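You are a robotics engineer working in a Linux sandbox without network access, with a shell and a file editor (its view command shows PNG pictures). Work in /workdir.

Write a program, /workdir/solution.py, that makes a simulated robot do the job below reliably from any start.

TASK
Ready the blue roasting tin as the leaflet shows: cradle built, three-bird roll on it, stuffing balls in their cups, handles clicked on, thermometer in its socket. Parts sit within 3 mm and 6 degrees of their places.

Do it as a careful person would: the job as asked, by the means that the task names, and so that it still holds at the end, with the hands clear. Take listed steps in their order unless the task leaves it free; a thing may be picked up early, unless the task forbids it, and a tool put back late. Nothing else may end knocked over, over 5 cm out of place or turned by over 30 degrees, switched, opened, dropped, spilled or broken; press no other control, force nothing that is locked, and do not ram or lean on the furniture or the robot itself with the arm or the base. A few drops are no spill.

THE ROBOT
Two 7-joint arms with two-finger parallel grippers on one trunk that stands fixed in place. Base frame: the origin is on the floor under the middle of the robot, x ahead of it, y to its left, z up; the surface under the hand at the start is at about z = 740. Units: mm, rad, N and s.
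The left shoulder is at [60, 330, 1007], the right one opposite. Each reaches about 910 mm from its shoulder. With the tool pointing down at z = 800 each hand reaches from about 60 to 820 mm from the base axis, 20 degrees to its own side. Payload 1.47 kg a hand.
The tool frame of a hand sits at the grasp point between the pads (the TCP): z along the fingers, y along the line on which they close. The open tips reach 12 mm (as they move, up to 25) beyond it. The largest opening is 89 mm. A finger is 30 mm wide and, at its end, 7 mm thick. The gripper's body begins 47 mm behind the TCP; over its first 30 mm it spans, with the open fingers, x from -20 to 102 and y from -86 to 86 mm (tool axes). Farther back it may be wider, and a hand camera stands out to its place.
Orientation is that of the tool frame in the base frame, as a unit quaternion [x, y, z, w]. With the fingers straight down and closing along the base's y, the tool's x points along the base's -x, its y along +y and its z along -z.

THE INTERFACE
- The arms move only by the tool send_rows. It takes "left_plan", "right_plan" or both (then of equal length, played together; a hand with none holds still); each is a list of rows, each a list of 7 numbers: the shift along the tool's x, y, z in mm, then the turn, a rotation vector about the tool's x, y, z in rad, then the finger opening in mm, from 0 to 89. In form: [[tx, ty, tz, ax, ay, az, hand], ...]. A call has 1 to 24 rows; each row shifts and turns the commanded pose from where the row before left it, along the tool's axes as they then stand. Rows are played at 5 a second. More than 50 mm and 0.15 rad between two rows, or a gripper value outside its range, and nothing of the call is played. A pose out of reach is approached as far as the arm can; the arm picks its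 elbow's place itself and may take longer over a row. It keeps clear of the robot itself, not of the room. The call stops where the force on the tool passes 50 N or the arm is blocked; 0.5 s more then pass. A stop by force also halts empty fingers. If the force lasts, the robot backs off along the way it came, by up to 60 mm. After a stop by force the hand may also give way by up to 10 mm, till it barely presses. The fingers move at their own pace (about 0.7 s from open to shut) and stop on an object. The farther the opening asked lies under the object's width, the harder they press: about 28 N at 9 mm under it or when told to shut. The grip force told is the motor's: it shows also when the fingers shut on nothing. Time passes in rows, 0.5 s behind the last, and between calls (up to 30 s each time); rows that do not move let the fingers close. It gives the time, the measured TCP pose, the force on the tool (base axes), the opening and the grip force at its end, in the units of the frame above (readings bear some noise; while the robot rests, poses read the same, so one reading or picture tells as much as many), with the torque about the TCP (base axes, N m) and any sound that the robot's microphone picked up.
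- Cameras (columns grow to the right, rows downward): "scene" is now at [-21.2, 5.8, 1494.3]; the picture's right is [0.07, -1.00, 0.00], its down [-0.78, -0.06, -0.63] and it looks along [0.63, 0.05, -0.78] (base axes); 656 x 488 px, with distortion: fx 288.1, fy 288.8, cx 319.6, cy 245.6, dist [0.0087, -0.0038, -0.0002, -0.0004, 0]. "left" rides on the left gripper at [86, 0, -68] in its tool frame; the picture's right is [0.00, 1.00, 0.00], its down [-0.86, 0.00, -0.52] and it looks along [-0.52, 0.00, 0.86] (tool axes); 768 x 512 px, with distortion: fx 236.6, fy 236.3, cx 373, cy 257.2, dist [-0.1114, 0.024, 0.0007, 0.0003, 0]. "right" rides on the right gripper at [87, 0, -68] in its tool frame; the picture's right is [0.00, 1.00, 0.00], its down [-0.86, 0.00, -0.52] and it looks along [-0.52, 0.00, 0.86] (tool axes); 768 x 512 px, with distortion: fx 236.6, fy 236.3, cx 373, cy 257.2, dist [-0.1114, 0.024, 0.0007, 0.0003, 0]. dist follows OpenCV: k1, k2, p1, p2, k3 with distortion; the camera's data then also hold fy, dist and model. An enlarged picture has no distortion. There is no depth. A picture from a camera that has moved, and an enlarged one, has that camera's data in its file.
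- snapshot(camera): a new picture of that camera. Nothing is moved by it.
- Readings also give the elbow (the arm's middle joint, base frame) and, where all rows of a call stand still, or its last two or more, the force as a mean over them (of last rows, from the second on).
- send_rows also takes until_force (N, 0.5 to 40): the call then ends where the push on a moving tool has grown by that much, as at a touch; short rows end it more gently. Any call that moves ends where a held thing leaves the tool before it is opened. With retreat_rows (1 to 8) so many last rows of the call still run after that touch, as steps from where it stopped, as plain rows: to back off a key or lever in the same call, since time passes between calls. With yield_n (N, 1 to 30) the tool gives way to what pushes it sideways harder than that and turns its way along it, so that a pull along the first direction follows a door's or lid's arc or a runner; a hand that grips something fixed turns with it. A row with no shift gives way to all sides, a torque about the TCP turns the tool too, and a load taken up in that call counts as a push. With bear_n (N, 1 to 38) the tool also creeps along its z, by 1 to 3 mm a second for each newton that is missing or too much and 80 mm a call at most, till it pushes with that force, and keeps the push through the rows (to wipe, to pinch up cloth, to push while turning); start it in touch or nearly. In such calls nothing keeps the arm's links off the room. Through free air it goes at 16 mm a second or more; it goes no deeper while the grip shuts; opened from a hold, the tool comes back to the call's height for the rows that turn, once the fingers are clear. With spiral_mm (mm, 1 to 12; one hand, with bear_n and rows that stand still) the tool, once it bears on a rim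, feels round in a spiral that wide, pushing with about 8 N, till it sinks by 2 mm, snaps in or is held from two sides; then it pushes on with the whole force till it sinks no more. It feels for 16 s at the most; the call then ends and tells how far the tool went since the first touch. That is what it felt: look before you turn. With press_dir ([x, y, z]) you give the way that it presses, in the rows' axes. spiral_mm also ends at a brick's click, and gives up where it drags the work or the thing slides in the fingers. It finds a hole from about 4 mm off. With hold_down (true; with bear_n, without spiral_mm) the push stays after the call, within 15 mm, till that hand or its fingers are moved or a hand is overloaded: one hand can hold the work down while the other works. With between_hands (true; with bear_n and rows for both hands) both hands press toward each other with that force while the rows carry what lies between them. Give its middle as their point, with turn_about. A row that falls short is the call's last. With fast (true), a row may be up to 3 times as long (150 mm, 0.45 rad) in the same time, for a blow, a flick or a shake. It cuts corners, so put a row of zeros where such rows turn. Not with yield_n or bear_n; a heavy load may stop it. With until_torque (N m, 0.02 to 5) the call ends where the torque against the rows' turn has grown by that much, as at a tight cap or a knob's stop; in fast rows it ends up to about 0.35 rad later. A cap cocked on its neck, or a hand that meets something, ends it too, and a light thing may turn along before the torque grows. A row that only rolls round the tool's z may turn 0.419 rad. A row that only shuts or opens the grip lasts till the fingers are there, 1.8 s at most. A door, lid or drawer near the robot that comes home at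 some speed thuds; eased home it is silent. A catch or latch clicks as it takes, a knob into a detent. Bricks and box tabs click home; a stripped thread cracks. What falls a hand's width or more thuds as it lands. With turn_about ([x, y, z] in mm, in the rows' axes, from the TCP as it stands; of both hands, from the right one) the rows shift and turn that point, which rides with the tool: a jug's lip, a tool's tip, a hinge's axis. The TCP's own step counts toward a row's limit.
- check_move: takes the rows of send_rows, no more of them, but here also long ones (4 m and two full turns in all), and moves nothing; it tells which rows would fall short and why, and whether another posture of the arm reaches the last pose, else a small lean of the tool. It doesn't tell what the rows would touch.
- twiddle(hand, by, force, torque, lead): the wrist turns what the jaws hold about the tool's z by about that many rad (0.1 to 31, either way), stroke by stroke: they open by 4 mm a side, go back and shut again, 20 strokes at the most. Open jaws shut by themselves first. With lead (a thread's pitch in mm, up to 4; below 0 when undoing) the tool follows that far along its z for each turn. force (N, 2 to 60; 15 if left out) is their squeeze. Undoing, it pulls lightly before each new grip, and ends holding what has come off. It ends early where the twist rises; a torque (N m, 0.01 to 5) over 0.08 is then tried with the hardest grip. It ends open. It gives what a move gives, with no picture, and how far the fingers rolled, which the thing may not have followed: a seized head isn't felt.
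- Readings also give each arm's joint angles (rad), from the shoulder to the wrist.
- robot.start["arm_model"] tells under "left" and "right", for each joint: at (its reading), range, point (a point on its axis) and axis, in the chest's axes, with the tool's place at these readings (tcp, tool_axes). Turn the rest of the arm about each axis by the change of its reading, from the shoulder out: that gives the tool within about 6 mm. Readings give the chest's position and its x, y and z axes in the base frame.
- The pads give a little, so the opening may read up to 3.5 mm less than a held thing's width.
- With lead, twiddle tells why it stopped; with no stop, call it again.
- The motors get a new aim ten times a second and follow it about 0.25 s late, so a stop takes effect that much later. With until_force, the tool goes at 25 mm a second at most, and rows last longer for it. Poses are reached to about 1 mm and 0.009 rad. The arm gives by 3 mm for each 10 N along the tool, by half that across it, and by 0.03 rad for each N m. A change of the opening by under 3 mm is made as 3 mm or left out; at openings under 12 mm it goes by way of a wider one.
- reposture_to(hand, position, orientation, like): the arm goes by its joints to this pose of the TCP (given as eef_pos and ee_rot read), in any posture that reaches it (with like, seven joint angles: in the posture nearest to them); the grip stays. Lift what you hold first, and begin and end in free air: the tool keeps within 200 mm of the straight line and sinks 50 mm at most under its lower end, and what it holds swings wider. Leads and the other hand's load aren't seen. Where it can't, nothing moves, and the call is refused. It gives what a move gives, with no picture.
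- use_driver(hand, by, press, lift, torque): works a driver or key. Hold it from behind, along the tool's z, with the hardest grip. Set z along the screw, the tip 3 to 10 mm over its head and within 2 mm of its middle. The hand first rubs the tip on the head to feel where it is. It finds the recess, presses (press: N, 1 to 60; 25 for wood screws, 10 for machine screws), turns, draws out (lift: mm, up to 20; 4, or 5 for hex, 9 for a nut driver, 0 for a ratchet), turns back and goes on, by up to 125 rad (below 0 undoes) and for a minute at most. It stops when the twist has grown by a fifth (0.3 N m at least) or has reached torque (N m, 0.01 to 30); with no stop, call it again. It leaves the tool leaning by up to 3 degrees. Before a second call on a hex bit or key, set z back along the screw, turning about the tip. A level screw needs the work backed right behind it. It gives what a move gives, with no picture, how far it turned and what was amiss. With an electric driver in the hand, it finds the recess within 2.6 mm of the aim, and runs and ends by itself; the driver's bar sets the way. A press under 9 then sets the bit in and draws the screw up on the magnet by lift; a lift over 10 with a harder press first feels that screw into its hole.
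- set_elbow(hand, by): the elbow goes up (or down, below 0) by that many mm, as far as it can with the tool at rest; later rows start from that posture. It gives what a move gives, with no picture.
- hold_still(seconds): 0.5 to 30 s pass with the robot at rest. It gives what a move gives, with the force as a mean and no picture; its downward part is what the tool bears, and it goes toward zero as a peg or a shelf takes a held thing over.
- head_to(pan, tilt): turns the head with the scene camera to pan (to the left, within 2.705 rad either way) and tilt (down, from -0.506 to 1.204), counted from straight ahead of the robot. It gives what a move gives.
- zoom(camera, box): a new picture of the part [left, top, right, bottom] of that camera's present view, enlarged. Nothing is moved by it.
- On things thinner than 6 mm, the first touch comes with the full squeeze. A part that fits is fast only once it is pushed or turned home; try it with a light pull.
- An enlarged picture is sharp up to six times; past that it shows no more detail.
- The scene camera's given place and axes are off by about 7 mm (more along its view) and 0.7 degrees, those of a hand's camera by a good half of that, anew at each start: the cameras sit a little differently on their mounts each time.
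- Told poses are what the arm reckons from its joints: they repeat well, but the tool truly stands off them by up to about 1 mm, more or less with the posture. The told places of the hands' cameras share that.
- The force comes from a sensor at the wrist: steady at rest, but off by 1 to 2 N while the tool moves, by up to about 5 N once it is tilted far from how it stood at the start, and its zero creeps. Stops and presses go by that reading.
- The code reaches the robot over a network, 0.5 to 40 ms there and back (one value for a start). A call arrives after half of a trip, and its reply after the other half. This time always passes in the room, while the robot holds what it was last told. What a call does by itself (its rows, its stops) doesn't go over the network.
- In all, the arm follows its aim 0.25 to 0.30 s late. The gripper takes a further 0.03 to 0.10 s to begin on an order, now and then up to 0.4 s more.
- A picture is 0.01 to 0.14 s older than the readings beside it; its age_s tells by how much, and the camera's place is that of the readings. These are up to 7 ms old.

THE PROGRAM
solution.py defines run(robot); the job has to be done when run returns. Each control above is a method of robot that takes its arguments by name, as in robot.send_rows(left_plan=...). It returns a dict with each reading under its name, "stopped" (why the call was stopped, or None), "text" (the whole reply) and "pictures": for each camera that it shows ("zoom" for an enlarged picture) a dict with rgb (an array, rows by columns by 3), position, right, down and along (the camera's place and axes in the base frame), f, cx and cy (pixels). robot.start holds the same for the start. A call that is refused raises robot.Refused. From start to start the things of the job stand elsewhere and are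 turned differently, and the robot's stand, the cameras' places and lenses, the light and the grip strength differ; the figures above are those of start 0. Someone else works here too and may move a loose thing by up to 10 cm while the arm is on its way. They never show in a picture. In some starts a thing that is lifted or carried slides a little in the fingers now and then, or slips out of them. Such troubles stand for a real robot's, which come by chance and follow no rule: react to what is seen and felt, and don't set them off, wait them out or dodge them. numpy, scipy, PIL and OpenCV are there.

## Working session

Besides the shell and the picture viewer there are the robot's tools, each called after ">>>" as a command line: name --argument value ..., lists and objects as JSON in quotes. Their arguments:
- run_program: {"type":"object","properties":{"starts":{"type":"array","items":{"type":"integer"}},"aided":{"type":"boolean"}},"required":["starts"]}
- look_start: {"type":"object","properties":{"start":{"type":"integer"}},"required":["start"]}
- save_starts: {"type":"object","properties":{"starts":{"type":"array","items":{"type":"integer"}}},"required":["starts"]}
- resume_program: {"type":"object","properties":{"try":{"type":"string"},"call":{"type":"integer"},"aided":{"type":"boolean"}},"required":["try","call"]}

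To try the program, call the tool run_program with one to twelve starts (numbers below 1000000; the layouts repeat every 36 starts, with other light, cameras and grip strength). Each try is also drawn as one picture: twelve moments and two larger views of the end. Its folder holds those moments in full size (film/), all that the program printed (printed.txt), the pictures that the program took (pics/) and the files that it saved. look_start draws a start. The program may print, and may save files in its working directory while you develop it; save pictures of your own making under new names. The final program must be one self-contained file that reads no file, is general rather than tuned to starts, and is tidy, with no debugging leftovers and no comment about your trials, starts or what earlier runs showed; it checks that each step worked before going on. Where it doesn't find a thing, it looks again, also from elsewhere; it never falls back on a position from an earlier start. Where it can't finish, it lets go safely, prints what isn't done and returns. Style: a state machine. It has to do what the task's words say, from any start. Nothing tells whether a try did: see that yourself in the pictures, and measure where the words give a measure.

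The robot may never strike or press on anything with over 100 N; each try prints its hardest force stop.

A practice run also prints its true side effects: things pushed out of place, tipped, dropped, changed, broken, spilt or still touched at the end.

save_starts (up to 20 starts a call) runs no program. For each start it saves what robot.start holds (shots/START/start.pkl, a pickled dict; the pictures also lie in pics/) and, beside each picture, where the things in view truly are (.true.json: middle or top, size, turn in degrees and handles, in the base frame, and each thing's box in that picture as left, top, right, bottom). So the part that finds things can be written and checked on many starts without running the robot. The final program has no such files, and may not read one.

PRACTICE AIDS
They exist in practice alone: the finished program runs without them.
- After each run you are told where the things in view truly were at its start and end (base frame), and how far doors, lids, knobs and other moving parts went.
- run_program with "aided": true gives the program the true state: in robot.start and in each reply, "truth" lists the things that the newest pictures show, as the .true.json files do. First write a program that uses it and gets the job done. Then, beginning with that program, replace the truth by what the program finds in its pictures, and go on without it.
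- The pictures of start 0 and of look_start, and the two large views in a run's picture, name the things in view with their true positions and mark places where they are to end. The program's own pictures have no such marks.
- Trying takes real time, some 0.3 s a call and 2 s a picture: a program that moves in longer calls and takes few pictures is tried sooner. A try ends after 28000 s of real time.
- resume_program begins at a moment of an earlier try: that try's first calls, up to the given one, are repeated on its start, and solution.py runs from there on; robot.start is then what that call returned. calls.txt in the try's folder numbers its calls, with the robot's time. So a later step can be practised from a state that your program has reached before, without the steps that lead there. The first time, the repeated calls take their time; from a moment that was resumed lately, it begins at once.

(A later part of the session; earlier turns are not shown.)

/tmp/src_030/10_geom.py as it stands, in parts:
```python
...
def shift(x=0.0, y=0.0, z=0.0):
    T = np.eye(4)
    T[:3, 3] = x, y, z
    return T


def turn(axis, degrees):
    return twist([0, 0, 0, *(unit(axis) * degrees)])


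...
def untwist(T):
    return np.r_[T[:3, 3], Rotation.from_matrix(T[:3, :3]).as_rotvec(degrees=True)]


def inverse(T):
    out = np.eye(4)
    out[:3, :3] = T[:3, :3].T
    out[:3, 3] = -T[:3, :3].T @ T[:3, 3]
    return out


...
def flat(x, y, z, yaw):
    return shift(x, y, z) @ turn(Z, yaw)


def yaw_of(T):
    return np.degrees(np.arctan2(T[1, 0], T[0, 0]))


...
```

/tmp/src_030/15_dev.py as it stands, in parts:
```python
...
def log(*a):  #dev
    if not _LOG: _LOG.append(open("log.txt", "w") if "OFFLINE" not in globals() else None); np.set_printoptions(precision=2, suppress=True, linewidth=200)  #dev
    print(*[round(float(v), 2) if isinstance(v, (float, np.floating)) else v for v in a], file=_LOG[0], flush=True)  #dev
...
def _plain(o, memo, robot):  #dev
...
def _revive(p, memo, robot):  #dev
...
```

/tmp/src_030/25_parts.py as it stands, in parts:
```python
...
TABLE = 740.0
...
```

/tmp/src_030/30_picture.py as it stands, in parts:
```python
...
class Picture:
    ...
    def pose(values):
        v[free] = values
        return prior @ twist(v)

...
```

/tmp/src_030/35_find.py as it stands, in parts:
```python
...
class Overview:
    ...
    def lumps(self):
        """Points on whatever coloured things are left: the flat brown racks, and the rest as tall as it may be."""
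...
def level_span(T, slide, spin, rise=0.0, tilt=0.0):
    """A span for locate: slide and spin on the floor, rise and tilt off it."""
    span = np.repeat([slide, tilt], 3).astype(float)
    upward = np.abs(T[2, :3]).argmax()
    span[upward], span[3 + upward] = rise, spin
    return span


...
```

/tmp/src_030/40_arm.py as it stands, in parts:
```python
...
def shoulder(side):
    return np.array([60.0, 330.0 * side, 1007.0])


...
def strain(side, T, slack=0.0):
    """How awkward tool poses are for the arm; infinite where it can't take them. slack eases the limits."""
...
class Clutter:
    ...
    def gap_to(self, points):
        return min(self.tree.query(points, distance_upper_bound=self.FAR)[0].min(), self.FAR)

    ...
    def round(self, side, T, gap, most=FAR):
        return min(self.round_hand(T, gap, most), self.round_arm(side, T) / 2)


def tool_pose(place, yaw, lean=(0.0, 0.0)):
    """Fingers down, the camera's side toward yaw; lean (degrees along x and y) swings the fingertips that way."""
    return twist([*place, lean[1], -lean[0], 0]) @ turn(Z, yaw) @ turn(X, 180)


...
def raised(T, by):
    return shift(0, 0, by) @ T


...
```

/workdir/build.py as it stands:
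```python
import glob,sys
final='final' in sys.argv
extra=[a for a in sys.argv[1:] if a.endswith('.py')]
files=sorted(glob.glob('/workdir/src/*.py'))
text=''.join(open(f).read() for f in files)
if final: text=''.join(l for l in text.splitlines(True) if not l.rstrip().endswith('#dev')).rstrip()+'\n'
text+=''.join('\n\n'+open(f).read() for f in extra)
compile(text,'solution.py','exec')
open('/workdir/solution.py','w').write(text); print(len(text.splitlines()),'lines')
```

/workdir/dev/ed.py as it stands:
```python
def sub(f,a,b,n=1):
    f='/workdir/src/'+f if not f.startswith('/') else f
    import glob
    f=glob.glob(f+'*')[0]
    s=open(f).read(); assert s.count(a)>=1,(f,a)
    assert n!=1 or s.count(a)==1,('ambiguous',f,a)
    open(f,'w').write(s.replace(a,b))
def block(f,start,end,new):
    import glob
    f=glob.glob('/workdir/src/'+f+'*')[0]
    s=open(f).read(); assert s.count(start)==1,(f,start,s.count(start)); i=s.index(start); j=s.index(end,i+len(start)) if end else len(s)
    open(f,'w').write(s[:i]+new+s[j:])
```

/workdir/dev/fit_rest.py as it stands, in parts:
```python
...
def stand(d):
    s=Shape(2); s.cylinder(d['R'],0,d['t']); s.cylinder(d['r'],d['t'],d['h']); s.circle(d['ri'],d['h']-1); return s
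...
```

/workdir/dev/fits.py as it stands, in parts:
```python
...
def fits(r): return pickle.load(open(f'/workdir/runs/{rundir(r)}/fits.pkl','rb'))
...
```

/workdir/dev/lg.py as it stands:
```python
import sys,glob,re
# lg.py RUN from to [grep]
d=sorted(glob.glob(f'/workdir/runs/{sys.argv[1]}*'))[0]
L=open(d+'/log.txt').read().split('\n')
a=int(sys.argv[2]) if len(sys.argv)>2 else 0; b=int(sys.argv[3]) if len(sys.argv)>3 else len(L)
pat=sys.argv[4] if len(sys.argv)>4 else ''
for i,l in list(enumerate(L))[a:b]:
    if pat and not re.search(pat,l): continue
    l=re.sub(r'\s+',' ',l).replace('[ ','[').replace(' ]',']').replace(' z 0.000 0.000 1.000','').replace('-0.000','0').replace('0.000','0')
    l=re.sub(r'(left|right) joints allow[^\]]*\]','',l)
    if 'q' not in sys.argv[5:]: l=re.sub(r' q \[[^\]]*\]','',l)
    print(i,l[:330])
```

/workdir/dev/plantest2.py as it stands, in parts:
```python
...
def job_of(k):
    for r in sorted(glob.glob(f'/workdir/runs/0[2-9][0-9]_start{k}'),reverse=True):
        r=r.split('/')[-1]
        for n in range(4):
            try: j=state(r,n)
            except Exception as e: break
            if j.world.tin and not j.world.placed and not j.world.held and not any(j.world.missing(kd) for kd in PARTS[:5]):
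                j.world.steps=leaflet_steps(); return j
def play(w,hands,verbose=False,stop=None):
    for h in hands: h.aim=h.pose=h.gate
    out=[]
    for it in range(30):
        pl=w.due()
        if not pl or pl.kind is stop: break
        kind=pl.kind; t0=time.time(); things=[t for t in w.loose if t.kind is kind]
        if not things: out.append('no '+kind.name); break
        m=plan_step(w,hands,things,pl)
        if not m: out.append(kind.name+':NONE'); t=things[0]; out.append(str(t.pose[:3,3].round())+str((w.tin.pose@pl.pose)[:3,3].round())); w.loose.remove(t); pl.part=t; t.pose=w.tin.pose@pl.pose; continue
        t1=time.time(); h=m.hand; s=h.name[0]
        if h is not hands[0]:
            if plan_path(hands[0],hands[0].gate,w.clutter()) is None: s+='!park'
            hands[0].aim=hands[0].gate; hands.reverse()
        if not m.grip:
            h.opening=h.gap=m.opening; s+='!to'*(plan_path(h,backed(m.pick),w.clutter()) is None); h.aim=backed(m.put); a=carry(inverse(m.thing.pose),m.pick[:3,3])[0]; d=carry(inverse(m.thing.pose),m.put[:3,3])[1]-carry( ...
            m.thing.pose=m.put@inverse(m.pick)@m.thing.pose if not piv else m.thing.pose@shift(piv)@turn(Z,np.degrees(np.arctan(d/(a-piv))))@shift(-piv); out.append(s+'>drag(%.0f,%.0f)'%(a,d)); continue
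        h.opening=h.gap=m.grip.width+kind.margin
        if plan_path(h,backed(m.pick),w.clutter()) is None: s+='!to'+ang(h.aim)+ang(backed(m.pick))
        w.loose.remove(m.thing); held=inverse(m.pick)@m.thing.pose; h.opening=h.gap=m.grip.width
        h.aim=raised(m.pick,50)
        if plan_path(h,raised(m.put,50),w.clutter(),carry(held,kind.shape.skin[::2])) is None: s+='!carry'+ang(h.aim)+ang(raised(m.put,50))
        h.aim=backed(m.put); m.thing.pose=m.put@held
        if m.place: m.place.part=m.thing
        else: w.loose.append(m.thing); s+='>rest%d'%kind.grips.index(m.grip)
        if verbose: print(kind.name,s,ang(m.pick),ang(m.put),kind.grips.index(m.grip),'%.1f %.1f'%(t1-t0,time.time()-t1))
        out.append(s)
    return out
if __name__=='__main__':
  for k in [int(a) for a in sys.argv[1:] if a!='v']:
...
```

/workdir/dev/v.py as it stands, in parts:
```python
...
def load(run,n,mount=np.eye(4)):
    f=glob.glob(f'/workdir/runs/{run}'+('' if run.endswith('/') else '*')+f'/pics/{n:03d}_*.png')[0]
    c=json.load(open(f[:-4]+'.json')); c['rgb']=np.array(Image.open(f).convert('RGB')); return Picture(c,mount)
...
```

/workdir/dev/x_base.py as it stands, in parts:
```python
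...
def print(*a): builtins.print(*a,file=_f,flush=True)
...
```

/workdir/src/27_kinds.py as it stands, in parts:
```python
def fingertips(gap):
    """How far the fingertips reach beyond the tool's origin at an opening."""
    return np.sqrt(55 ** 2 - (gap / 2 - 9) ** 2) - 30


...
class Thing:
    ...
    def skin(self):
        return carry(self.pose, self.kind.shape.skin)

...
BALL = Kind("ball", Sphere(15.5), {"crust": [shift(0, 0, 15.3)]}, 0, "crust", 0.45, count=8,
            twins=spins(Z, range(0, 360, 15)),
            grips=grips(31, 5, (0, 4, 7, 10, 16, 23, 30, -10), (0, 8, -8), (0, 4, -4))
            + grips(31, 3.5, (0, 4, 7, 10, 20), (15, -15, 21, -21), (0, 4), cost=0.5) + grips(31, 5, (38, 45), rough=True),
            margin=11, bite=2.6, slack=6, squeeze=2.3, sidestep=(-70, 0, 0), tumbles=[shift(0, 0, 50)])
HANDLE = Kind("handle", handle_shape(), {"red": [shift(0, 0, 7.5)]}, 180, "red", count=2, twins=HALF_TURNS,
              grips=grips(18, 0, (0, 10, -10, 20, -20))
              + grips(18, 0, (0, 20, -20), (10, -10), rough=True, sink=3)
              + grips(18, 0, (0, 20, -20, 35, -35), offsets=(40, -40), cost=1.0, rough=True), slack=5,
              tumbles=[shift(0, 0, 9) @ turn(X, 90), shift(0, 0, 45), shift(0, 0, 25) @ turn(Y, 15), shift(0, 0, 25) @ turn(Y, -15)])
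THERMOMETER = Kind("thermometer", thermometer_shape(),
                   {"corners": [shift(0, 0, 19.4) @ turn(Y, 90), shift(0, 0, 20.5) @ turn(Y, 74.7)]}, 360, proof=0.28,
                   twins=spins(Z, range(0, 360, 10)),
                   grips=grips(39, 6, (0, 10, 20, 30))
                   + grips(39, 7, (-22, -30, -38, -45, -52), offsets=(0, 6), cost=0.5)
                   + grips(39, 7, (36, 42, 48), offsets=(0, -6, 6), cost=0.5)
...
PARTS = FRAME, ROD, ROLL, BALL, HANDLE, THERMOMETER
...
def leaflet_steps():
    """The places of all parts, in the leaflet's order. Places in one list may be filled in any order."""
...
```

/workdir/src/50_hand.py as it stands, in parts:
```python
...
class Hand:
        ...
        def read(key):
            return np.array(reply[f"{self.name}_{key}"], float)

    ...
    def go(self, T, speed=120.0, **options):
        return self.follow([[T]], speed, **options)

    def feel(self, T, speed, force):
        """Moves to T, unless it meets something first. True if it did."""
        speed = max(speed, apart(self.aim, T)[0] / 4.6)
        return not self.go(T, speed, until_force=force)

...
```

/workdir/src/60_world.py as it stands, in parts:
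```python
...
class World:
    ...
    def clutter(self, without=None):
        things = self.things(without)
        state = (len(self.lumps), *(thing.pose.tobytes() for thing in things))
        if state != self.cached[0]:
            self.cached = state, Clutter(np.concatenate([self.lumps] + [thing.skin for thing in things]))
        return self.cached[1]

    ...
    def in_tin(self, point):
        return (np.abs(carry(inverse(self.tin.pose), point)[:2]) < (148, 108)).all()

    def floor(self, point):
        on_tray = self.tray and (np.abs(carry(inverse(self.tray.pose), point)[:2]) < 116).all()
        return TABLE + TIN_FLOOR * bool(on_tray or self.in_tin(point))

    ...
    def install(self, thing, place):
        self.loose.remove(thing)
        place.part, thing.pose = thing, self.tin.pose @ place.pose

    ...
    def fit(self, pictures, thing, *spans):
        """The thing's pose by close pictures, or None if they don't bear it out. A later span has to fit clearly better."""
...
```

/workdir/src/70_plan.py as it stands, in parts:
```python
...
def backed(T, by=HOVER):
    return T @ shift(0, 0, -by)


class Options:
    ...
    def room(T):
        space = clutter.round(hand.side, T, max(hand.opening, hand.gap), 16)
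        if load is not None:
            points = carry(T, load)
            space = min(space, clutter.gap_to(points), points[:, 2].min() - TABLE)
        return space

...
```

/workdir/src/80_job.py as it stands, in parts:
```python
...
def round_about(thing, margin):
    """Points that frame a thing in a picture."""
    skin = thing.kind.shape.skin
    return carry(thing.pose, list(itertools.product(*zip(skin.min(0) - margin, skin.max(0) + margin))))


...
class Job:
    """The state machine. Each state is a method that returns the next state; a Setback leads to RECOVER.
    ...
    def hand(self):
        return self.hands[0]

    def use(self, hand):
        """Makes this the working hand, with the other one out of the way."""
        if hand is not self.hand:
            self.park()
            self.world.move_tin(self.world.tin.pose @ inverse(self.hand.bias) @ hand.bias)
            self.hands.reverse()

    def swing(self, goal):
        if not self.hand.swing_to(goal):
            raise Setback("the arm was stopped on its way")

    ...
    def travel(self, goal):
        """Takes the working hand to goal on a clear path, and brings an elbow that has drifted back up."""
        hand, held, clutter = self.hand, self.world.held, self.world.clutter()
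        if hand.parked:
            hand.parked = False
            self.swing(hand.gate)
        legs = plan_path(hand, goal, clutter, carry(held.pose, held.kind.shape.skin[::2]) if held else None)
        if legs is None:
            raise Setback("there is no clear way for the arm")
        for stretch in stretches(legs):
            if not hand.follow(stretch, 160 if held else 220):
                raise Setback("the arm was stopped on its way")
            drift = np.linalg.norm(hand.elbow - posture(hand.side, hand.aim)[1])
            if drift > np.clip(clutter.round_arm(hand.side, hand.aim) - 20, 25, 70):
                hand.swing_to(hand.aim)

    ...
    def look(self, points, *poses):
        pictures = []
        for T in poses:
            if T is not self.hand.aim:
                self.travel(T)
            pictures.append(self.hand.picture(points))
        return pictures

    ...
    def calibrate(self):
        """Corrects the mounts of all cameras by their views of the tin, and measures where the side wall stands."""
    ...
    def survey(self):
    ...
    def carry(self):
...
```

```bash
cd /workdir && for r in 027_start0 027_start5 027_start15; do n=$(grep -n "SETBACK.*isn't where" runs/$r/log.txt | head -1 | cut -d: -f1); echo $r; python3 dev/lg.py $r $((n-25)) $((n+90)) "fit (handle|thermo)|strays|SETBACK" | cut -c1-140 | head -8; done; python3 - <<'EOF'
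import sys; sys.path.insert(0,'/workdir/dev')
from plantest2 import *
for k in range(18):
    j=job_of(k); w=j.world
    print(k,'room',w.room.pose[:2,3].round(),'tin',w.tin.pose[:2,3].round(),round(yaw_of(w.tin.pose)),'H',[(t.pose[:2,3].round().tolist(),round(yaw_of(t.pose))) for t in w.loose if t.kind is HANDLE],'T',[(t.pose[:2,3].round().tolist(),t.pose[:3,2].round(1).tolist()) for t in w.loose if t.kind is THERMOMETER])
EOF
```

```text
027_start0
1492  fit handle (587.8 382.4 748.2 yaw -1.9 z 0.002 0 1.000) moved [0.5 11.25 0.65 -0.01 0.13 -4.03] proof 0.17
1493  fit handle (588.1 368.0 750.1 yaw 2.2 z -0.003 -0.063 0.998) moved [0.24 -3.19 2.57 3.59 -0.31 0.04] proof 0.2
1494 SETBACK the handle isn't where it was
1512  fit handle (502.1 424.3 747.1 yaw 15.3 z 0.001 0 1.000) moved [1.31 -1.69 -0.45 0. 0.08 -0.37] proof 0.86
1513 strays handle [('(533.0 384.5 747.5 yaw 2.2 z -0.001 -0.010 1.000)', 0.88), ('(533.0 384.4 747.6 yaw -177.9 z -0.006 -0.011 1.000)', 0.
1524  fit handle (532.1 384.5 747.5 yaw 2.3 z 0.002 -0.002 1.000) moved [-0.92 0.06 -0.06 -0.44 0.22 0.09] proof 0.85
1525  fit handle (532.1 384.5 747.4 yaw 2.3 z 0.004 0.008 1.000) moved [-0.95 0.08 -0.18 -1.03 0.36 0.12] proof 0.85
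1530  fit handle (531.8 384.3 747.5 yaw 2.3 z 0.002 -0.002 1.000) moved [-0.27 -0.18 0. 0. -0. 0.05] proof 0.84
027_start5
1449  fit handle (486.3 400.1 747.3 yaw 175.9 z 0 0 1.000) moved [-0.46 4.7 -0.21 -0. 0.01 -2.12] proof 0.11
1450  fit handle (485.2 400.6 746.7 yaw 175.7 z -0.020 -0.057 0.998) moved [0.64 4.24 -0.83 -3.3 0.94 -2.29] proof 0.19
1451 SETBACK the handle isn't where it was
1472  fit handle (447.1 448.7 748.6 yaw -0.4 z -0.002 -0.002 1.000) moved [-2.74 -1.61 1.11 0.1 -0.12 0.07] proof 0.87
1473 strays handle [('(401.4 425.5 748.9 yaw 175.0 z -0.008 -0.001 1.000)', 0.85), ('(401.4 425.5 748.9 yaw 175.0 z -0.006 -0.001 1.000)', 0
1484  fit handle (400.8 425.0 748.6 yaw 175.2 z 0.002 -0.004 1.000) moved [0.55 0.55 -0.32 -0.1 -0.57 0.15] proof 0.91
1485  fit handle (400.8 424.8 748.7 yaw 175.6 z 0.006 -0.005 1.000) moved [0.47 0.73 -0.21 -0.14 -0.82 0.56] proof 0.91
1490  fit handle (400.7 425.6 748.6 yaw 175.2 z 0.002 -0.004 1.000) moved [0.15 -0.58 -0. -0. 0. 0.02] proof 0.87
027_start15
1777 strays thermometer [('(615.6 -334.4 823.2 yaw -105.1 z -0.013 -0.125 0.992)', 0.34), ('(632.2 -401.3 804.6 yaw -60.0 z 0.012 -0.055 0.9
1788  fit thermometer (610.0 -323.6 823.8 yaw -105.1 z -0.013 -0.127 0.992) moved [-9.04 -8.24 -0.69 -0.05 0.11 0.] proof 0.06
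1789  fit thermometer (610.5 -325.4 826.6 yaw -105.4 z -0.019 -0.281 0.959) moved [-7.81 -7.26 2.26 -1.99 8.93 0.] proof 0.09
1790 SETBACK the thermometer isn't where it was
1806 strays thermometer [('(666.9 -411.7 810.2 yaw -23.4 z -0.267 -0.020 0.964)', 0.37), ('(667.0 -411.7 810.5 yaw 134.0 z -0.260 -0.017 0.9
1817  fit thermometer (675.1 -416.1 812.2 yaw -23.4 z -0.273 -0.023 0.962) moved [9.45 -0.79 -0.22 0.28 -0.27 -0.] proof 0.3
1818  fit thermometer (672.2 -415.3 805.5 yaw -22.5 z -0.230 -0.151 0.962) moved [4.99 -1.95 -5.91 6.15 4.76 -0.] proof 0.39
1825  fit thermometer (679.8 -416.3 807.1 yaw -22.5 z -0.230 -0.151 0.962) moved [7.51 2.04 0. 0. 0. 0.] proof 0.21
0 room [279. 516.] tin [665.  60.] -90 H [([500.0, 426.0], 16), ([588.0, 371.0], 2)] T []
1 room [179. 617.] tin [434. 189.] -11 H [([502.0, 527.0], 11), ([505.0, 473.0], 0)] T []
2 room [179. 516.] tin [565.  60.] -90 H [([429.0, 400.0], 165), ([369.0, 466.0], 172)] T []
3 room [179. 613.] tin [518. 159.] 1 H [([456.0, 502.0], 175), ([393.0, 561.0], 13)] T []
4 room [180. 515.] tin [565.  60.] -90 H [([450.0, 417.0], 172), ([507.0, 372.0], 0)] T []
5 room [183. 513.] tin [543.  64.] 90 H [([450.0, 450.0], 0), ([486.0, 405.0], 178)] T []
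6 room [229. 565.] tin [614. 110.] -90 H [([502.0, 511.0], 165), ([548.0, 458.0], -1)] T []
7 room [231. 665.] tin [546. 175.] -2 H [([429.0, 356.0], -1), ([522.0, 561.0], 14)] T []
8 room [231. 515.] tin [614.  60.] -90 H [([373.0, 379.0], 156), ([527.0, 411.0], 173)] T []
9 room [232. 516.] tin [488.  60.] 99 H [([550.0, 390.0], 172), ([554.0, 468.0], 0)] T []
10 room [180. 565.] tin [522.  85.] -169 H [([455.0, 435.0], 174), ([345.0, 495.0], 11)] T []
11 room [275. 575.] tin [665. 110.] -90 H [([439.0, 445.0], 61), ([604.0, 522.0], 173)] T []
12 room [180. 517.] tin [564.  61.] -90 H [([493.0, 391.0], 163), ([380.0, 477.0], 14)] T []
13 room [178. 515.] tin [565.  60.] -90 H [([397.0, 366.0], 2), ([358.0, 448.0], 168)] T []
14 room [231. 515.] tin [615.  60.] -89 H [([469.0, 139.0], 93), ([358.0, 305.0], 133)] T []
15 room [179. 566.] tin [564. 111.] -90 H [([483.0, 492.0], 158), ([437.0, 422.0], -2)] T []
16 room [228. 616.] tin [582. 213.] -1 H [([530.0, 543.0], 30), ([556.0, 473.0], 1)] T []
17 room [179. 617.] tin [520. 153.] 172 H [([311.0, 453.0], 155), ([468.0, 513.0], 31)] T []
```

```bash
cd /workdir && python3 - <<'EOF'
import sys; sys.path.insert(0,'/workdir/dev')
from plantest2 import *
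out={}
for k in range(18):
    j=job_of(k); w=j.world; th=None
    for r in sorted(glob.glob(f'/workdir/runs/0[23][0-9]_start{k}'),reverse=True):
        r=r.split('/')[-1]
        L=[l for l in open(f'/workdir/runs/{r}/log.txt') if 'fit thermometer' in l and float(l.split()[-1])>0.5] if os.path.exists(f'/workdir/runs/{r}/log.txt') else []
        if L:
            F=[f for f in fits(r) if f[0]=='thermometer' and f[4]>0.5 and f[3][2,3]<765]
            if F: th=F[0][3]; break
    if th is not None and not any(t.kind is THERMOMETER for t in w.loose): w.loose.append(Thing(THERMOMETER,th))
    off=w.room.pose[:2,3]-[280,516]
    print(k,'T',None if th is None else ((th[:2,3]-off).round(),th[:3,2].round(1)),'stand',(w.stand.pose[:2,3]-off).round(),'racks',[((r.pose[:2,3]-off).round().tolist(),round(yaw_of(r.pose))) for r in w.racks.values()],'balls',[(t.pose[:2,3]-off).round().astype(int).tolist() for t in w.loose if t.kind is BALL and w.floor(t.pose[:3,3])==TABLE], 'leaf',(w.leaflets[0].pose[:2,3]-off).round())
    out[k]=v._plain(j,{},j.robot)
pickle.dump(out,open('/workdir/dev/layouts.pkl','wb'))
EOF
```

```text
0 T (array([831.,  96.]), array([ 0.1,  1. , -0. ])) stand [836. -40.] racks [([572.0, 294.0], 85), ([774.0, 371.0], 85)] balls [[508, -318], [455, -191], [850, -226], [435, -277], [473, -71]] leaf [884.  90.]
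1 T (array([850., -89.]), array([ 0.6,  0.8, -0. ])) stand [835. -41.] racks [([602.0, 293.0], 98), ([775.0, 365.0], 84)] balls [[446, -241], [476, -150], [476, -319], [888, -284], [758, -63]] leaf [888.  75.]
2 T (array([808.,  -6.]), array([-1. ,  0.1, -0. ])) stand [836. -40.] racks [([608.0, 278.0], 94), ([777.0, 362.0], 95)] balls [[499, -90], [496, -316], [849, -303], [413, -100], [470, 70], [832, -185]] leaf [884.  91.]
3 T (array([850.,  31.]), array([ 0.8, -0.6, -0.1])) stand [835. -38.] racks [([530.0, 284.0], 109), ([760.0, 396.0], 85)] balls [[893, -210], [466, -180], [474, -105], [815, -136], [718, -86], [833, -210], [528, -208]] leaf [883.  93.]
4 T (array([819., 166.]), array([-0.2,  1. , -0.1])) stand [839. -42.] racks [([567.0, 297.0], 99), ([782.0, 341.0], 88)] balls [[402, -177], [429, -280], [464, -33], [919, -206], [859, -229]] leaf [888.  87.]
5 T (array([769., 141.]), array([-1. , -0.2,  0.2])) stand [831. -37.] racks [([598.0, 296.0], 78), ([769.0, 358.0], 88)] balls [[437, -97], [410, -195], [483, -155], [868, -187], [443, -352]] leaf [878.  94.]
6 T (array([846., 156.]), array([0.7, 0.6, 0.3])) stand [836. -40.] racks [([550.0, 284.0], 98), ([778.0, 337.0], 92)] balls [[474, -236], [509, -152], [848, -206], [423, -157], [846, -128], [822, -294]] leaf [890.  80.]
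7 T (array([846.,  77.]), array([ 1. ,  0.2, -0. ])) stand [833. -38.] racks [([597.0, 298.0], 89), ([768.0, 363.0], 90)] balls [[398, -306], [436, -245], [873, -295], [823, -113], [490, -184], [836, -211]] leaf [880.  92.]
8 T None stand [834. -39.] racks [([581.0, 279.0], 94), ([759.0, 400.0], 101)] balls [[871, -176], [432, -300], [407, -143], [519, -140], [520, -203], [835, -127]] leaf [882.  91.]
9 T None stand [834. -41.] racks [([593.0, 285.0], 90), ([772.0, 336.0], 86)] balls [[426, -207], [819, -125], [715, 111], [773, 30], [821, -291], [710, 33], [767, -86]] leaf [888.  65.]
10 T (array([796., 207.]), array([-1. ,  0.1,  0.3])) stand [834. -37.] racks [([540.0, 261.0], 106), ([772.0, 349.0], 84)] balls [[819, -233], [818, -146], [463, -234], [913, -159], [513, -144], [469, -323]] leaf [880.  94.]
11 T (array([873., 129.]), array([ 1. , -0.2,  0.1])) stand [844. -49.] racks [([614.0, 321.0], 93), ([785.0, 387.0], 87)] balls [[441, -207], [843, -286], [508, -114], [858, -181], [447, -43], [483, 88]] leaf [905.  87.]
12 T (array([794.,   5.]), array([-0.2, -0.9,  0.3])) stand [830. -28.] racks [([609.0, 284.0], 104), ([772.0, 380.0], 82)] balls [[437, -50], [442, -140], [836, -142], [480, -368], [831, -212]] leaf [887.  98.]
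13 T (array([825., -52.]), array([0.1, 1. , 0.3])) stand [829.  -9.] racks [([561.0, 282.0], 96), ([784.0, 368.0], 95)] balls [[423, -329], [432, -169], [828, -273], [437, 26], [447, -38], [505, -5], [876, -182]] leaf [890.  90.]
14 T (array([809.,  43.]), array([-0.8,  0.5, -0. ])) stand [835. -39.] racks [([607.0, 286.0], 91), ([772.0, 339.0], 91)] balls [[405, -267], [486, -255], [460, -117], [400, -39], [462, 103], [933, -241]] leaf [883.  92.]
15 T (array([811., 158.]), array([-0.1,  1. , -0. ])) stand [836. -39.] racks [([520.0, 296.0], 93), ([775.0, 338.0], 88)] balls [[876, -192], [493, -170], [461, -237], [484, -60], [515, 76]] leaf [883.  92.]
16 T (array([715., -53.]), array([ 0.9,  0.3, -0. ])) stand [845. -40.] racks [([574.0, 296.0], 90), ([777.0, 384.0], 93)] balls [[414, -231], [851, -197], [829, -109], [462, -58]] leaf [900.  91.]
17 T None stand [836. -41.] racks [([600.0, 270.0], 120), ([776.0, 327.0], 94)] balls [[472, -233], [825, -247], [515, -132], [830, -147], [395, -285]] leaf [884.  89.]
```

```bash
cd /workdir && cat > dev/synth.py <<'EOF'
import sys; sys.path.insert(0,'/workdir/dev')
from plantest2 import *
LAY=pickle.load(open('/workdir/dev/layouts.pkl','rb'))
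AREA={'thermometer':((690,-110),(885,230)),'handle':((380,120),(760,505)),'ball':((390,-370),(940,130)),'roll':((620,-330),(830,-140))}
def case(name,seed):
    rnd=np.random.default_rng(seed); k=int(rnd.integers(18)); j=v._revive(LAY[k],{},R); w=j.world; w.steps=leaflet_steps(); kind=KINDS[name]
    off=w.room.pose[:2,3]-[280,516]
    mine=[p for p in w.places if p.kind is kind]; keep=mine[int(rnd.integers(len(mine)))]
    for p in w.places:
        if PARTS.index(p.kind)<=PARTS.index(kind) and p is not keep:
            ts=[t for t in w.loose if t.kind is p.kind]; w.install(ts[0],p)
    w.loose=[t for t in w.loose if t.kind is not kind]
    from scipy.spatial import cKDTree
    if name=='thermometer':
        near=(w.lumps[:,0]-off[0]>690)&(w.lumps[:,1]-off[1]>-100); w.lumps=w.lumps[~near]
    cl=w.clutter(); flat2=cKDTree(cl.points[cl.points[:,2]<TABLE+45][:,:2])
    while True:
        xy=rnd.uniform(*AREA[name])+off; yaw=rnd.uniform(0,360) if name!='handle' or rnd.random()<.4 else rnd.normal(0,18)
        rests=list(kind.rests.values())[-1]; T=flat(*xy,w.floor((*xy,0)),yaw)@rests[int(rnd.integers(len(rests)))]; t=Thing(kind,T)
        if w.in_tin(T[:3,3]) or len({w.floor(p) for p in t.skin[::7]})>1: continue
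        if w.floor(T[:3,3])>TABLE:
            if cl.gap_to(t.skin)>2: break
        elif flat2.query(t.skin[:,:2])[0].min()>2.5 and t.skin[:,1].max()<w.room.pose[1,3]-2 and not(t.skin[:,0].max()>w.leaflets[0].pose[0,3] and abs(xy[1]-w.leaflets[0].pose[1,3])<230): break
    w.loose.append(t); return k,j,t,off
if __name__=='__main__':
    name=sys.argv[1]; seeds=range(*map(int,sys.argv[2].split(':'))) if ':' in sys.argv[2] else map(int,sys.argv[2].split(',')); bad=[]; n=0
    for seed in seeds:
        k,j,t,off=case(name,seed); w=j.world; T=t.pose; gap=w.clutter(t).gap_to(t.skin); t0=time.time()
        nxt={'roll':BALL,'ball':HANDLE,'handle':THERMOMETER}.get(name)
        out=play(w,list(w.hands),stop=nxt); ok=not any('NONE' in o or '!' in o for o in out) and len(out)<8; n+=1
        if not ok: bad.append(seed)
        if not ok or len(sys.argv)>3: print(seed,'L',k,(T[:2,3]-off).round(),'at',T[:2,3].round(),'yaw',round(yaw_of(T)),'gap',round(gap,1),' '.join(out)[:110],round(time.time()-t0),flush=True)
    print(name,len(bad),'of',n,','.join(map(str,bad)))
EOF
(OMP_NUM_THREADS=1 timeout 550 python3 dev/synth.py thermometer 0:100 > /tmp/sy_t.txt 2>&1 &) ; OMP_NUM_THREADS=1 timeout 550 python3 dev/synth.py handle 0:100 > /tmp/sy_h.txt 2>&1; sleep 5; cat /tmp/sy_t.txt /tmp/sy_h.txt
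```

```text
Traceback (most recent call last):
  File "/workdir/dev/synth.py", line 30, in <module>
    out=play(w,list(w.hands),stop=nxt); ok=not any('NONE' in o or '!' in o for o in out) and len(out)<8; n+=1
  File "/workdir/dev/plantest2.py", line 26, in play
    if plan_path(hands[0],hands[0].gate,w.clutter()) is None: s+='!park'
       ~~~~~~~~~^^^^^^^^^^^^^^^^^^^^^^^^^^^^^^^^^^^^
  File "/workdir/src/70_plan.py", line 219, in plan_path
    if passable(np.concatenate(legs)):
                ~~~~~~~~~~~~~~^^^^^^
ValueError: need at least one array to concatenate
19 L 10 [728. 477.] at [629. 526.] yaw 6 gap 23.4 handle:NONE [629. 526. 748.][429.  67. 827.] 1
30 L 1 [426. 467.] at [326. 569.] yaw -10 gap 29.5 l>drag(48,-35) handle:NONE [322. 559. 748.][527. 170. 827.] 2
42 L 1 [547. 451.] at [446. 552.] yaw -35 gap 20.2 handle:NONE [446. 552. 748.][341. 207. 827.] 1
53 L 13 [633. 435.] at [531. 434.] yaw 24 gap 23.7 handle:NONE [531. 434. 748.][565. -35. 827.] 1
57 L 1 [558. 444.] at [457. 545.] yaw 142 gap 24.5 handle:NONE [457. 545. 748.][341. 207. 827.] 1
Traceback (most recent call last):
  File "/workdir/dev/synth.py", line 30, in <module>
    out=play(w,list(w.hands),stop=nxt); ok=not any('NONE' in o or '!' in o for o in out) and len(out)<8; n+=1
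  File "/workdir/dev/plantest2.py", line 26, in play
    if plan_path(hands[0],hands[0].gate,w.clutter()) is None: s+='!park'
       ~~~~~~~~~^^^^^^^^^^^^^^^^^^^^^^^^^^^^^^^^^^^^
  File "/workdir/src/70_plan.py", line 219, in plan_path
    if passable(np.concatenate(legs)):
                ~~~~~~~~~~~~~~^^^^^^
ValueError: need at least one array to concatenate
```

```bash
cd /workdir && cat > /tmp/e3.py <<'EOF'
import sys; sys.path.insert(0,'/workdir/dev')
from ed import *
sub('80','''            self.swing(hand.gate)
        legs =''','''            self.swing(hand.gate)
        if goal is hand.aim:
            return
        legs =''')
sub('80','''            if T is not self.hand.aim:
                self.travel(T)
''','''            self.travel(T)
''')
sub('/workdir/dev/plantest2.py','h.aim=h.pose=h.gate','h.aim=h.pose=h.gate.copy()')
sub('/workdir/dev/plantest2.py','hands[0].aim=hands[0].gate;','hands[0].aim=hands[0].gate.copy();')
EOF
python3 /tmp/e3.py; (OMP_NUM_THREADS=1 timeout 550 python3 dev/synth.py thermometer 0:150 > /tmp/sy_t.txt 2>&1 &) ; OMP_NUM_THREADS=1 timeout 550 python3 dev/synth.py handle 0:200 > /tmp/sy_h.txt 2>&1; sleep 20; cut -c1-100 /tmp/sy_t.txt /tmp/sy_h.txt
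```

```text
38 L 4 [804.  74.] at [703.  73.] yaw -111 gap 8.8 thermometer:NONE [703.  73. 759.][565. -69. 807.]
19 L 10 [728. 477.] at [629. 526.] yaw 6 gap 23.4 handle:NONE [629. 526. 748.][429.  67. 827.] 1
30 L 1 [426. 467.] at [326. 569.] yaw -10 gap 29.5 l>drag(48,-35) handle:NONE [322. 559. 748.][527. 
42 L 1 [547. 451.] at [446. 552.] yaw -35 gap 20.2 handle:NONE [446. 552. 748.][341. 207. 827.] 1
53 L 13 [633. 435.] at [531. 434.] yaw 24 gap 23.7 handle:NONE [531. 434. 748.][565. -35. 827.] 1
57 L 1 [558. 444.] at [457. 545.] yaw 142 gap 24.5 handle:NONE [457. 545. 748.][341. 207. 827.] 1
77 L 1 [528. 429.] at [428. 530.] yaw 135 gap 30.0 handle:NONE [428. 530. 748.][341. 207. 827.] 1
93 L 17 [402. 494.] at [300. 595.] yaw 4 gap 8.4 handle:NONE [300. 595. 748.][614. 139. 827.] 1
98 L 6 [488. 462.] at [437. 511.] yaw -38 gap 9.0 handle:NONE [437. 511. 748.][614. 205. 827.] 1
103 L 9 [401. 475.] at [353. 476.] yaw -19 gap 11.0 l>drag(48,-35) r>drag(48,-35) handle:NONE [339. 
109 L 9 [760. 499.] at [712. 499.] yaw 4 gap 4.5 handle:NONE [712. 499. 748.][503. -33. 827.] 1
116 L 4 [713. 489.] at [613. 488.] yaw -2 gap 16.7 handle:NONE [613. 488. 748.][565. -35. 827.] 1
127 L 9 [602. 490.] at [555. 490.] yaw -5 gap 12.9 handle:NONE [555. 490. 748.][473. 154. 827.] 1
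145 L 9 [482. 455.] at [434. 456.] yaw -43 gap 10.2 handle:NONE [434. 456. 748.][503. -33. 827.] 1
170 L 14 [744. 451.] at [695. 450.] yaw 27 gap 7.0 handle:NONE [695. 450. 748.][614. 155. 827.] 1
176 L 4 [436. 479.] at [336. 478.] yaw -11 gap 16.3 l>drag(48,-35) handle:NONE [332. 468. 748.][565.
180 L 4 [687. 442.] at [587. 441.] yaw 61 gap 13.0 handle:NONE [587. 441. 748.][565. 155. 827.] 1
183 L 17 [586. 475.] at [485. 575.] yaw -23 gap 7.4 l>drag(48,-35) handle:NONE [479. 567. 748.][614.
186 L 0 [621. 456.] at [620. 456.] yaw 15 gap 23.4 l>drag(0,-30) handle:NONE [628. 427. 748.][664. 1
188 L 7 [653. 442.] at [604. 591.] yaw 32 gap 19.1 handle:NONE [604. 591. 748.][641. 172. 827.] 1
197 L 16 [716. 498.] at [664. 599.] yaw 3 gap 6.4 handle:NONE [664. 599. 748.][487. 216. 827.] 1
handle 20 of 200 19,30,42,53,57,77,93,98,103,109,116,127,145,170,176,180,183,186,188,197
```

```bash
cd /workdir && cat dev/mkresume.py; sed -n 1,40p dev/x_pinch.py; cat /tmp/sy_t.txt; pgrep -f synth.py
```

```text
import sys,glob,pickle,base64,zlib,subprocess
# mkresume.py RUN STATE [extra.py ...] : builds solution.py that resumes from that checkpoint
d=sorted(glob.glob(f'/workdir/runs/{sys.argv[1]}*'))[0]
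raw=open(f'{d}/state{int(sys.argv[2]):03d}.pkl','rb').read()
name,call,_=pickle.loads(raw)
open('/workdir/dev/x_resume.py','w').write(f'''
import base64, zlib
def revived(robot):
    name, call, plain = pickle.loads(zlib.decompress(base64.b64decode({base64.b64encode(zlib.compress(raw))!r})))
    job = _revive(plain, {{}}, robot)
    _CALLS[2] = call
    for h in job.hands: h.note(robot.start) if h.name + "_eef_pos" in robot.start else None
    _CALLS[0] = 0
    fresh = Job.__new__(Job)
    for k, v in getattr(Job, "_defaults", {{}}).items():
        if not hasattr(job, k): setattr(job, k, v)
    return job, State[name]
def run(robot):
    job, state = revived(robot)
    if "experiment" in globals(): return experiment(job, state)
    job.run(state)
''')
subprocess.run(['python3','/workdir/build.py','/workdir/dev/x_resume.py',*sys.argv[3:]])
print('try',d.split('/')[-1],'call',call,'state',name)
def run(robot):
    job = Job(robot)
    job.start(); job.calibrate(); job.survey()
    world = job.world
    for step in world.steps[:4]:
        for place in step: place.part = Thing(place.kind, world.tin.pose @ place.pose)
    job.move = plan_step(world, job.hands, [t for t in world.loose if t.kind is ROLL], world.due())
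    job.aim(); job.approach()
    hand, out = job.hand, []
    def read(r): return (r.get('t'), r.get(hand.name + '_finger_gap'), r.get(hand.name + '_gripper_force'))
    def rows(*gs, dz=0.0, **kw):
        return read(robot.send_rows(**{hand.name + "_plan": [[0, 0, dz, 0, 0, 0, g] for i, g in enumerate(gs)]}, **kw))
    for k in range(50):
        out.append(('45', [rows(70.5), rows(45), rows(45)]))
    pickle.dump(out, open('grip.pkl', 'wb'))
    rows(70.5)
38 L 4 [804.  74.] at [703.  73.] yaw -111 gap 8.8 thermometer:NONE [703.  73. 759.][565. -69. 807.] 22
48 L 2 [806.  65.] at [705.  64.] yaw -110 gap 10.1 thermometer:NONE [705.  64. 759.][565. -69. 807.] 25
49 L 0 [806.  23.] at [805.  24.] yaw -135 gap 12.5 thermometer:NONE [805.  24. 759.][665. -69. 807.] 12
11021
11024
```

```bash
cd /workdir && cat > dev/x_slide.py <<'EOF'
def run(robot):
    job = Job(robot)
    job.start(); job.calibrate(); job.survey()
    world = job.world
    thing = min((t for t in world.loose if t.kind is HANDLE), key=lambda t: t.pose[0, 3])
    job.use(world.hands[0]); hand = job.hand
    def measure(hover):
        hand.opening = 40
        pictures = job.look(round_about(thing, 50), hover)
        T = world.fit(pictures, thing, level_span(thing.pose, 40, 30))
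        return T
    outward = yaw_of(flat(0, 0, 0, np.degrees(np.arctan2(*(thing.pose[:3, 3] - shoulder(1))[1::-1]))))
    thing.pose = measure(tool_pose((*thing.pose[:2, 3], 850), outward))
    sign = 1
    for lean, yaw, along, depth in ((0, 0, 0, 1.0), (0, 0, 0, 2.0), (30, 0, 0, 1.0), (30, 0, 0, 2.0), (30, 90, 0, 1.5), (30, 90, 0, 1.5), (45, 0, 40, 1.5), (45, 0, 40, 1.5), (30, 45, 55, 1.5), (30, 45, 55, 1.5), (45, 90, 0, 1.5), (45, 90, 0, 1.5)):
        T = tool_pose((0, 0, 0), outward + yaw, lean * turn(Z, outward)[:2, 0])
        corners = carry(T, [(x, y, fingertips(0) - 1) for x in (-13.5, 13.5) for y in (-6, 6)])
        low = corners[corners[:, 2] < corners[:, 2].min() + 1].mean(0)
        T = shift(*(carry(thing.pose, (along, 0, 7.5)) - low)) @ T
        hand.opening = 0
        job.travel(backed(T)); hand.go(raised(T, 6))
        touched = hand.feel(raised(T, -5), 5, 1.5); z0 = hand.pose[2, 3] - T[2, 3]
        start = raised(T, z0 - depth)
        hand.go(start, 10); f0 = hand.force.copy()
        d = thing.pose[:3, 1] * 30 * sign * np.sign(thing.pose[0, 1]); sign = -sign
        hand.go(shift(*d) @ start, 25); f1 = hand.force.copy()
        hand.go(raised(hand.aim, 10), 30); hand.go(backed(hand.aim))
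        old = thing.pose; thing.pose = shift(*d / 2) @ old
        new = measure(raised(hand.aim, 20))
        if new is None: print("lost"); break
        thing.pose = new
        print(lean, yaw, along, depth, touched, round(z0, 1), f0, f1, "moved", untwist(inverse(old) @ new)[[0, 1, 5]].round(1))
EOF
python3 build.py dev/x_slide.py
```

```text
2426 lines
```

>>> run_program --starts '[14,50]'

```text
start 14: the program crashed; ended at 115 s after 68 calls; force stops 0; side effects: none; picture: runs/037_start14/film.png
truly, at the start (base frame, mm): blue roasting tin middle [615.0, 60.0, 758.0], turned -90.0 degrees; cradle frame middle [558.0, 309.0, 791.0], turned -89.0 degrees; cradle frame middle [559.0, 261.0, 791.0], turned -89.0 degrees; cradle rod middle [659.0, 336.0, 759.0], turned -89.0 degrees; cradle rod middle [691.0, 337.0, 759.0], turned -89.0 degrees; cradle rod middle [723.0, 337.0, 759.0], turned -89.0 degrees; cradle rod middle [755.0, 338.0, 759.0], turned -89.0 degrees; cradle rod middle [787.0, 338.0, 759.0], turned -89.0 degrees; three-bird roll middle [679.0, -240.0, 772.0], turned -90.0 degrees; stuffing ball middle [535.0, -143.0, 759.0], turned -129.0 degrees; stuffing ball middle [354.0, -267.0, 755.0], turned -70.0 degrees; stuffing ball middle [350.0, -40.0, 755.0], turned -55.0 degrees; stuffing ball middle [411.0, -117.0, 755.0], turned 7.0 degrees; stuffing ball middle [414.0, 102.0, 755.0], turned 24.0 degrees; stuffing ball middle [435.0, -254.0, 755.0], turned -151.0 degrees; stuffing ball middle [615.0, -326.0, 759.0], turned 88.0 degrees
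truly, at the end (base frame, mm): blue roasting tin middle [615.0, 60.0, 758.0], turned -90.0 degrees; cradle frame middle [558.0, 309.0, 791.0], turned -89.0 degrees; cradle frame middle [559.0, 261.0, 791.0], turned -89.0 degrees; cradle rod middle [659.0, 336.0, 759.0], turned -89.0 degrees; cradle rod middle [691.0, 337.0, 759.0], turned -89.0 degrees; cradle rod middle [723.0, 337.0, 759.0], turned -89.0 degrees; cradle rod middle [755.0, 338.0, 759.0], turned -89.0 degrees; cradle rod middle [787.0, 338.0, 759.0], turned -89.0 degrees; three-bird roll middle [679.0, -240.0, 772.0], turned -90.0 degrees; stuffing ball middle [535.0, -143.0, 759.0], turned -129.0 degrees; stuffing ball middle [354.0, -267.0, 755.0], turned -70.0 degrees; stuffing ball middle [350.0, -40.0, 755.0], turned -55.0 degrees; stuffing ball middle [411.0, -117.0, 755.0], turned 7.0 degrees; stuffing ball middle [414.0, 102.0, 755.0], turned 24.0 degrees; stuffing ball middle [435.0, -254.0, 755.0], turned -151.0 degrees; stuffing ball middle [615.0, -326.0, 759.0], turned 88.0 degrees
0 0 0 1.0 True 2.0 [-1.1  0.3  3.1] [0.2 1.  2.8] moved [ -0.1 -16.1   0. ]
0 0 0 2.0 True 4.1 [-2.3  0.4  5.9] [-1.9 -2.7  5.5] moved [ 0.1 15.9  0. ]
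Traceback (most recent call last):
  File "solution.py", line 2415, in run
    job.travel(backed(T)); hand.go(raised(T, 6))
    ~~~~~~~~~~^^^^^^^^^^^
  File "solution.py", line 1907, in travel
    raise Setback("there is no clear way for the arm")
<run_path>.Setback: there is no clear way for the arm

start 50: the program crashed; ended at 111 s after 68 calls; force stops 0; side effects: none; picture: runs/037_start50/film.png
truly, at the start (base frame, mm): blue roasting tin middle [615.0, 60.0, 758.0], turned -90.0 degrees; cradle frame middle [558.0, 309.0, 791.0], turned -89.0 degrees; cradle frame middle [559.0, 261.0, 791.0], turned -89.0 degrees; cradle rod middle [659.0, 336.0, 759.0], turned -89.0 degrees; cradle rod middle [691.0, 337.0, 759.0], turned -89.0 degrees; cradle rod middle [723.0, 337.0, 759.0], turned -89.0 degrees; cradle rod middle [755.0, 338.0, 759.0], turned -89.0 degrees; cradle rod middle [787.0, 338.0, 759.0], turned -89.0 degrees; three-bird roll middle [679.0, -240.0, 772.0], turned -90.0 degrees; stuffing ball middle [535.0, -143.0, 759.0], turned -129.0 degrees; stuffing ball middle [354.0, -267.0, 755.0], turned -70.0 degrees; stuffing ball middle [350.0, -40.0, 755.0], turned -55.0 degrees; stuffing ball middle [411.0, -117.0, 755.0], turned 7.0 degrees; stuffing ball middle [414.0, 102.0, 755.0], turned 24.0 degrees; stuffing ball middle [435.0, -254.0, 755.0], turned -151.0 degrees; stuffing ball middle [615.0, -326.0, 759.0], turned 88.0 degrees
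truly, at the end (base frame, mm): blue roasting tin middle [615.0, 60.0, 758.0], turned -90.0 degrees; cradle frame middle [558.0, 309.0, 791.0], turned -89.0 degrees; cradle frame middle [559.0, 261.0, 791.0], turned -89.0 degrees; cradle rod middle [659.0, 336.0, 759.0], turned -89.0 degrees; cradle rod middle [691.0, 337.0, 759.0], turned -89.0 degrees; cradle rod middle [723.0, 337.0, 759.0], turned -89.0 degrees; cradle rod middle [755.0, 338.0, 759.0], turned -89.0 degrees; cradle rod middle [787.0, 338.0, 759.0], turned -89.0 degrees; three-bird roll middle [679.0, -240.0, 772.0], turned -90.0 degrees; stuffing ball middle [535.0, -143.0, 759.0], turned -129.0 degrees; stuffing ball middle [354.0, -267.0, 755.0], turned -70.0 degrees; stuffing ball middle [350.0, -40.0, 755.0], turned -55.0 degrees; stuffing ball middle [411.0, -117.0, 755.0], turned 7.0 degrees; stuffing ball middle [414.0, 102.0, 755.0], turned 24.0 degrees; stuffing ball middle [435.0, -254.0, 755.0], turned -151.0 degrees; stuffing ball middle [615.0, -326.0, 759.0], turned 88.0 degrees
0 0 0 1.0 True 2.3 [1.6 0.2 2.4] [ 0.  -0.1 -0.1] moved [ 0.2  0.2 -0. ]
0 0 0 2.0 True 2.3 [-2.2  0.4  5.6] [-0.9 -2.3  3.8] moved [ 0.2 17.5  0. ]
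Traceback (most recent call last):
  File "solution.py", line 2415, in run
    job.travel(backed(T)); hand.go(raised(T, 6))
    ~~~~~~~~~~^^^^^^^^^^^
  File "solution.py", line 1907, in travel
    raise Setback("there is no clear way for the arm")
<run_path>.Setback: there is no clear way for the arm
```

```bash
cd /workdir && python3 - <<'EOF'
s=open('dev/x_slide.py').read()
s=s.replace("job.use(world.hands[0])","job.use(world.hands[1])").replace("shoulder(1)","shoulder(-1)")
s=s.replace("thing.pose = measure(tool_pose((*thing.pose[:2, 3], 850), outward))","thing.pose = measure(tool_pose((*thing.pose[:2, 3], 850), outward, 20 * turn(Z, outward)[:2, 0]))")
s=s.replace("((0, 0, 0, 1.0), (0, 0, 0, 2.0), (30, 0, 0, 1.0), (30, 0, 0, 2.0), (30, 90, 0, 1.5), (30, 90, 0, 1.5), (45, 0, 40, 1.5), (45, 0, 40, 1.5), (30, 45, 55, 1.5), (30, 45, 55, 1.5), (45, 90, 0, 1.5), (45, 90, 0, 1.5))","((30, 0, 0, 2), (30, 0, 0, 2), (30, 0, 0, 3), (30, 0, 0, 3), (45, 0, 40, 2), (45, 0, 40, 2), (30, 45, 45, 2), (30, 45, 45, 2), (30, 80, 0, 2), (30, 80, 0, 2), (40, -80, 0, 2), (40, -80, 0, 2))")
s=s.replace("        job.travel(backed(T)); hand.go","        if np.isinf(strain(hand.side, np.array([T, backed(T)]))).any(): print('unreachable', lean, yaw); continue\n        job.travel(backed(T)); hand.go")
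open('dev/x_slide.py','w').write(s)
EOF
python3 build.py dev/x_slide.py; cat /tmp/sy_t.txt
```

```text
2427 lines
38 L 4 [804.  74.] at [703.  73.] yaw -111 gap 8.8 thermometer:NONE [703.  73. 759.][565. -69. 807.] 22
48 L 2 [806.  65.] at [705.  64.] yaw -110 gap 10.1 thermometer:NONE [705.  64. 759.][565. -69. 807.] 25
49 L 0 [806.  23.] at [805.  24.] yaw -135 gap 12.5 thermometer:NONE [805.  24. 759.][665. -69. 807.] 12
82 L 12 [808.  29.] at [707.  29.] yaw -95 gap 13.4 thermometer:NONE [707.  29. 760.][564. -68. 807.] 22
83 L 13 [800. 126.] at [698. 125.] yaw 144 gap 7.2 thermometer:NONE [698. 125. 759.][565. -69. 807.] 28
```

>>> run_program --starts '[14]'

```text
start 14: the program ran to its end; ended at 91 s after 51 calls; force stops 0; side effects: none; picture: runs/038_start14/film.png
truly, at the start (base frame, mm): blue roasting tin middle [615.0, 60.0, 758.0], turned -90.0 degrees; cradle frame middle [558.0, 309.0, 791.0], turned -89.0 degrees; cradle frame middle [559.0, 261.0, 791.0], turned -89.0 degrees; cradle rod middle [659.0, 336.0, 759.0], turned -89.0 degrees; cradle rod middle [691.0, 337.0, 759.0], turned -89.0 degrees; cradle rod middle [723.0, 337.0, 759.0], turned -89.0 degrees; cradle rod middle [755.0, 338.0, 759.0], turned -89.0 degrees; cradle rod middle [787.0, 338.0, 759.0], turned -89.0 degrees; three-bird roll middle [679.0, -240.0, 772.0], turned -90.0 degrees; stuffing ball middle [535.0, -143.0, 759.0], turned -129.0 degrees; stuffing ball middle [354.0, -267.0, 755.0], turned -70.0 degrees; stuffing ball middle [350.0, -40.0, 755.0], turned -55.0 degrees; stuffing ball middle [411.0, -117.0, 755.0], turned 7.0 degrees; stuffing ball middle [414.0, 102.0, 755.0], turned 24.0 degrees; stuffing ball middle [435.0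, -254.0, 755.0], turned -151.0 degrees; stuffing ball middle [615.0, -326.0, 759.0], turned 88.0 degrees
truly, at the end (base frame, mm): blue roasting tin middle [615.0, 60.0, 758.0], turned -90.0 degrees; cradle frame middle [558.0, 309.0, 791.0], turned -89.0 degrees; cradle frame middle [559.0, 261.0, 791.0], turned -89.0 degrees; cradle rod middle [659.0, 336.0, 759.0], turned -89.0 degrees; cradle rod middle [691.0, 337.0, 759.0], turned -89.0 degrees; cradle rod middle [723.0, 337.0, 759.0], turned -89.0 degrees; cradle rod middle [755.0, 338.0, 759.0], turned -89.0 degrees; cradle rod middle [787.0, 338.0, 759.0], turned -89.0 degrees; three-bird roll middle [679.0, -240.0, 772.0], turned -90.0 degrees; stuffing ball middle [535.0, -143.0, 759.0], turned -129.0 degrees; stuffing ball middle [354.0, -267.0, 755.0], turned -70.0 degrees; stuffing ball middle [350.0, -40.0, 755.0], turned -55.0 degrees; stuffing ball middle [411.0, -117.0, 755.0], turned 7.0 degrees; stuffing ball middle [414.0, 102.0, 755.0], turned 24.0 degrees; stuffing ball middle [615.0, -326.0, 759.0], turned 88.0 degrees; stuffing ball middle [883.0, -243.0, 755.0], turned 11.0 degrees
unreachable 30 0
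unreachable 30 0
unreachable 30 0
unreachable 30 0
unreachable 45 0
unreachable 45 0
unreachable 30 45
unreachable 30 45
unreachable 30 80
unreachable 30 80
unreachable 40 -80
unreachable 40 -80
```

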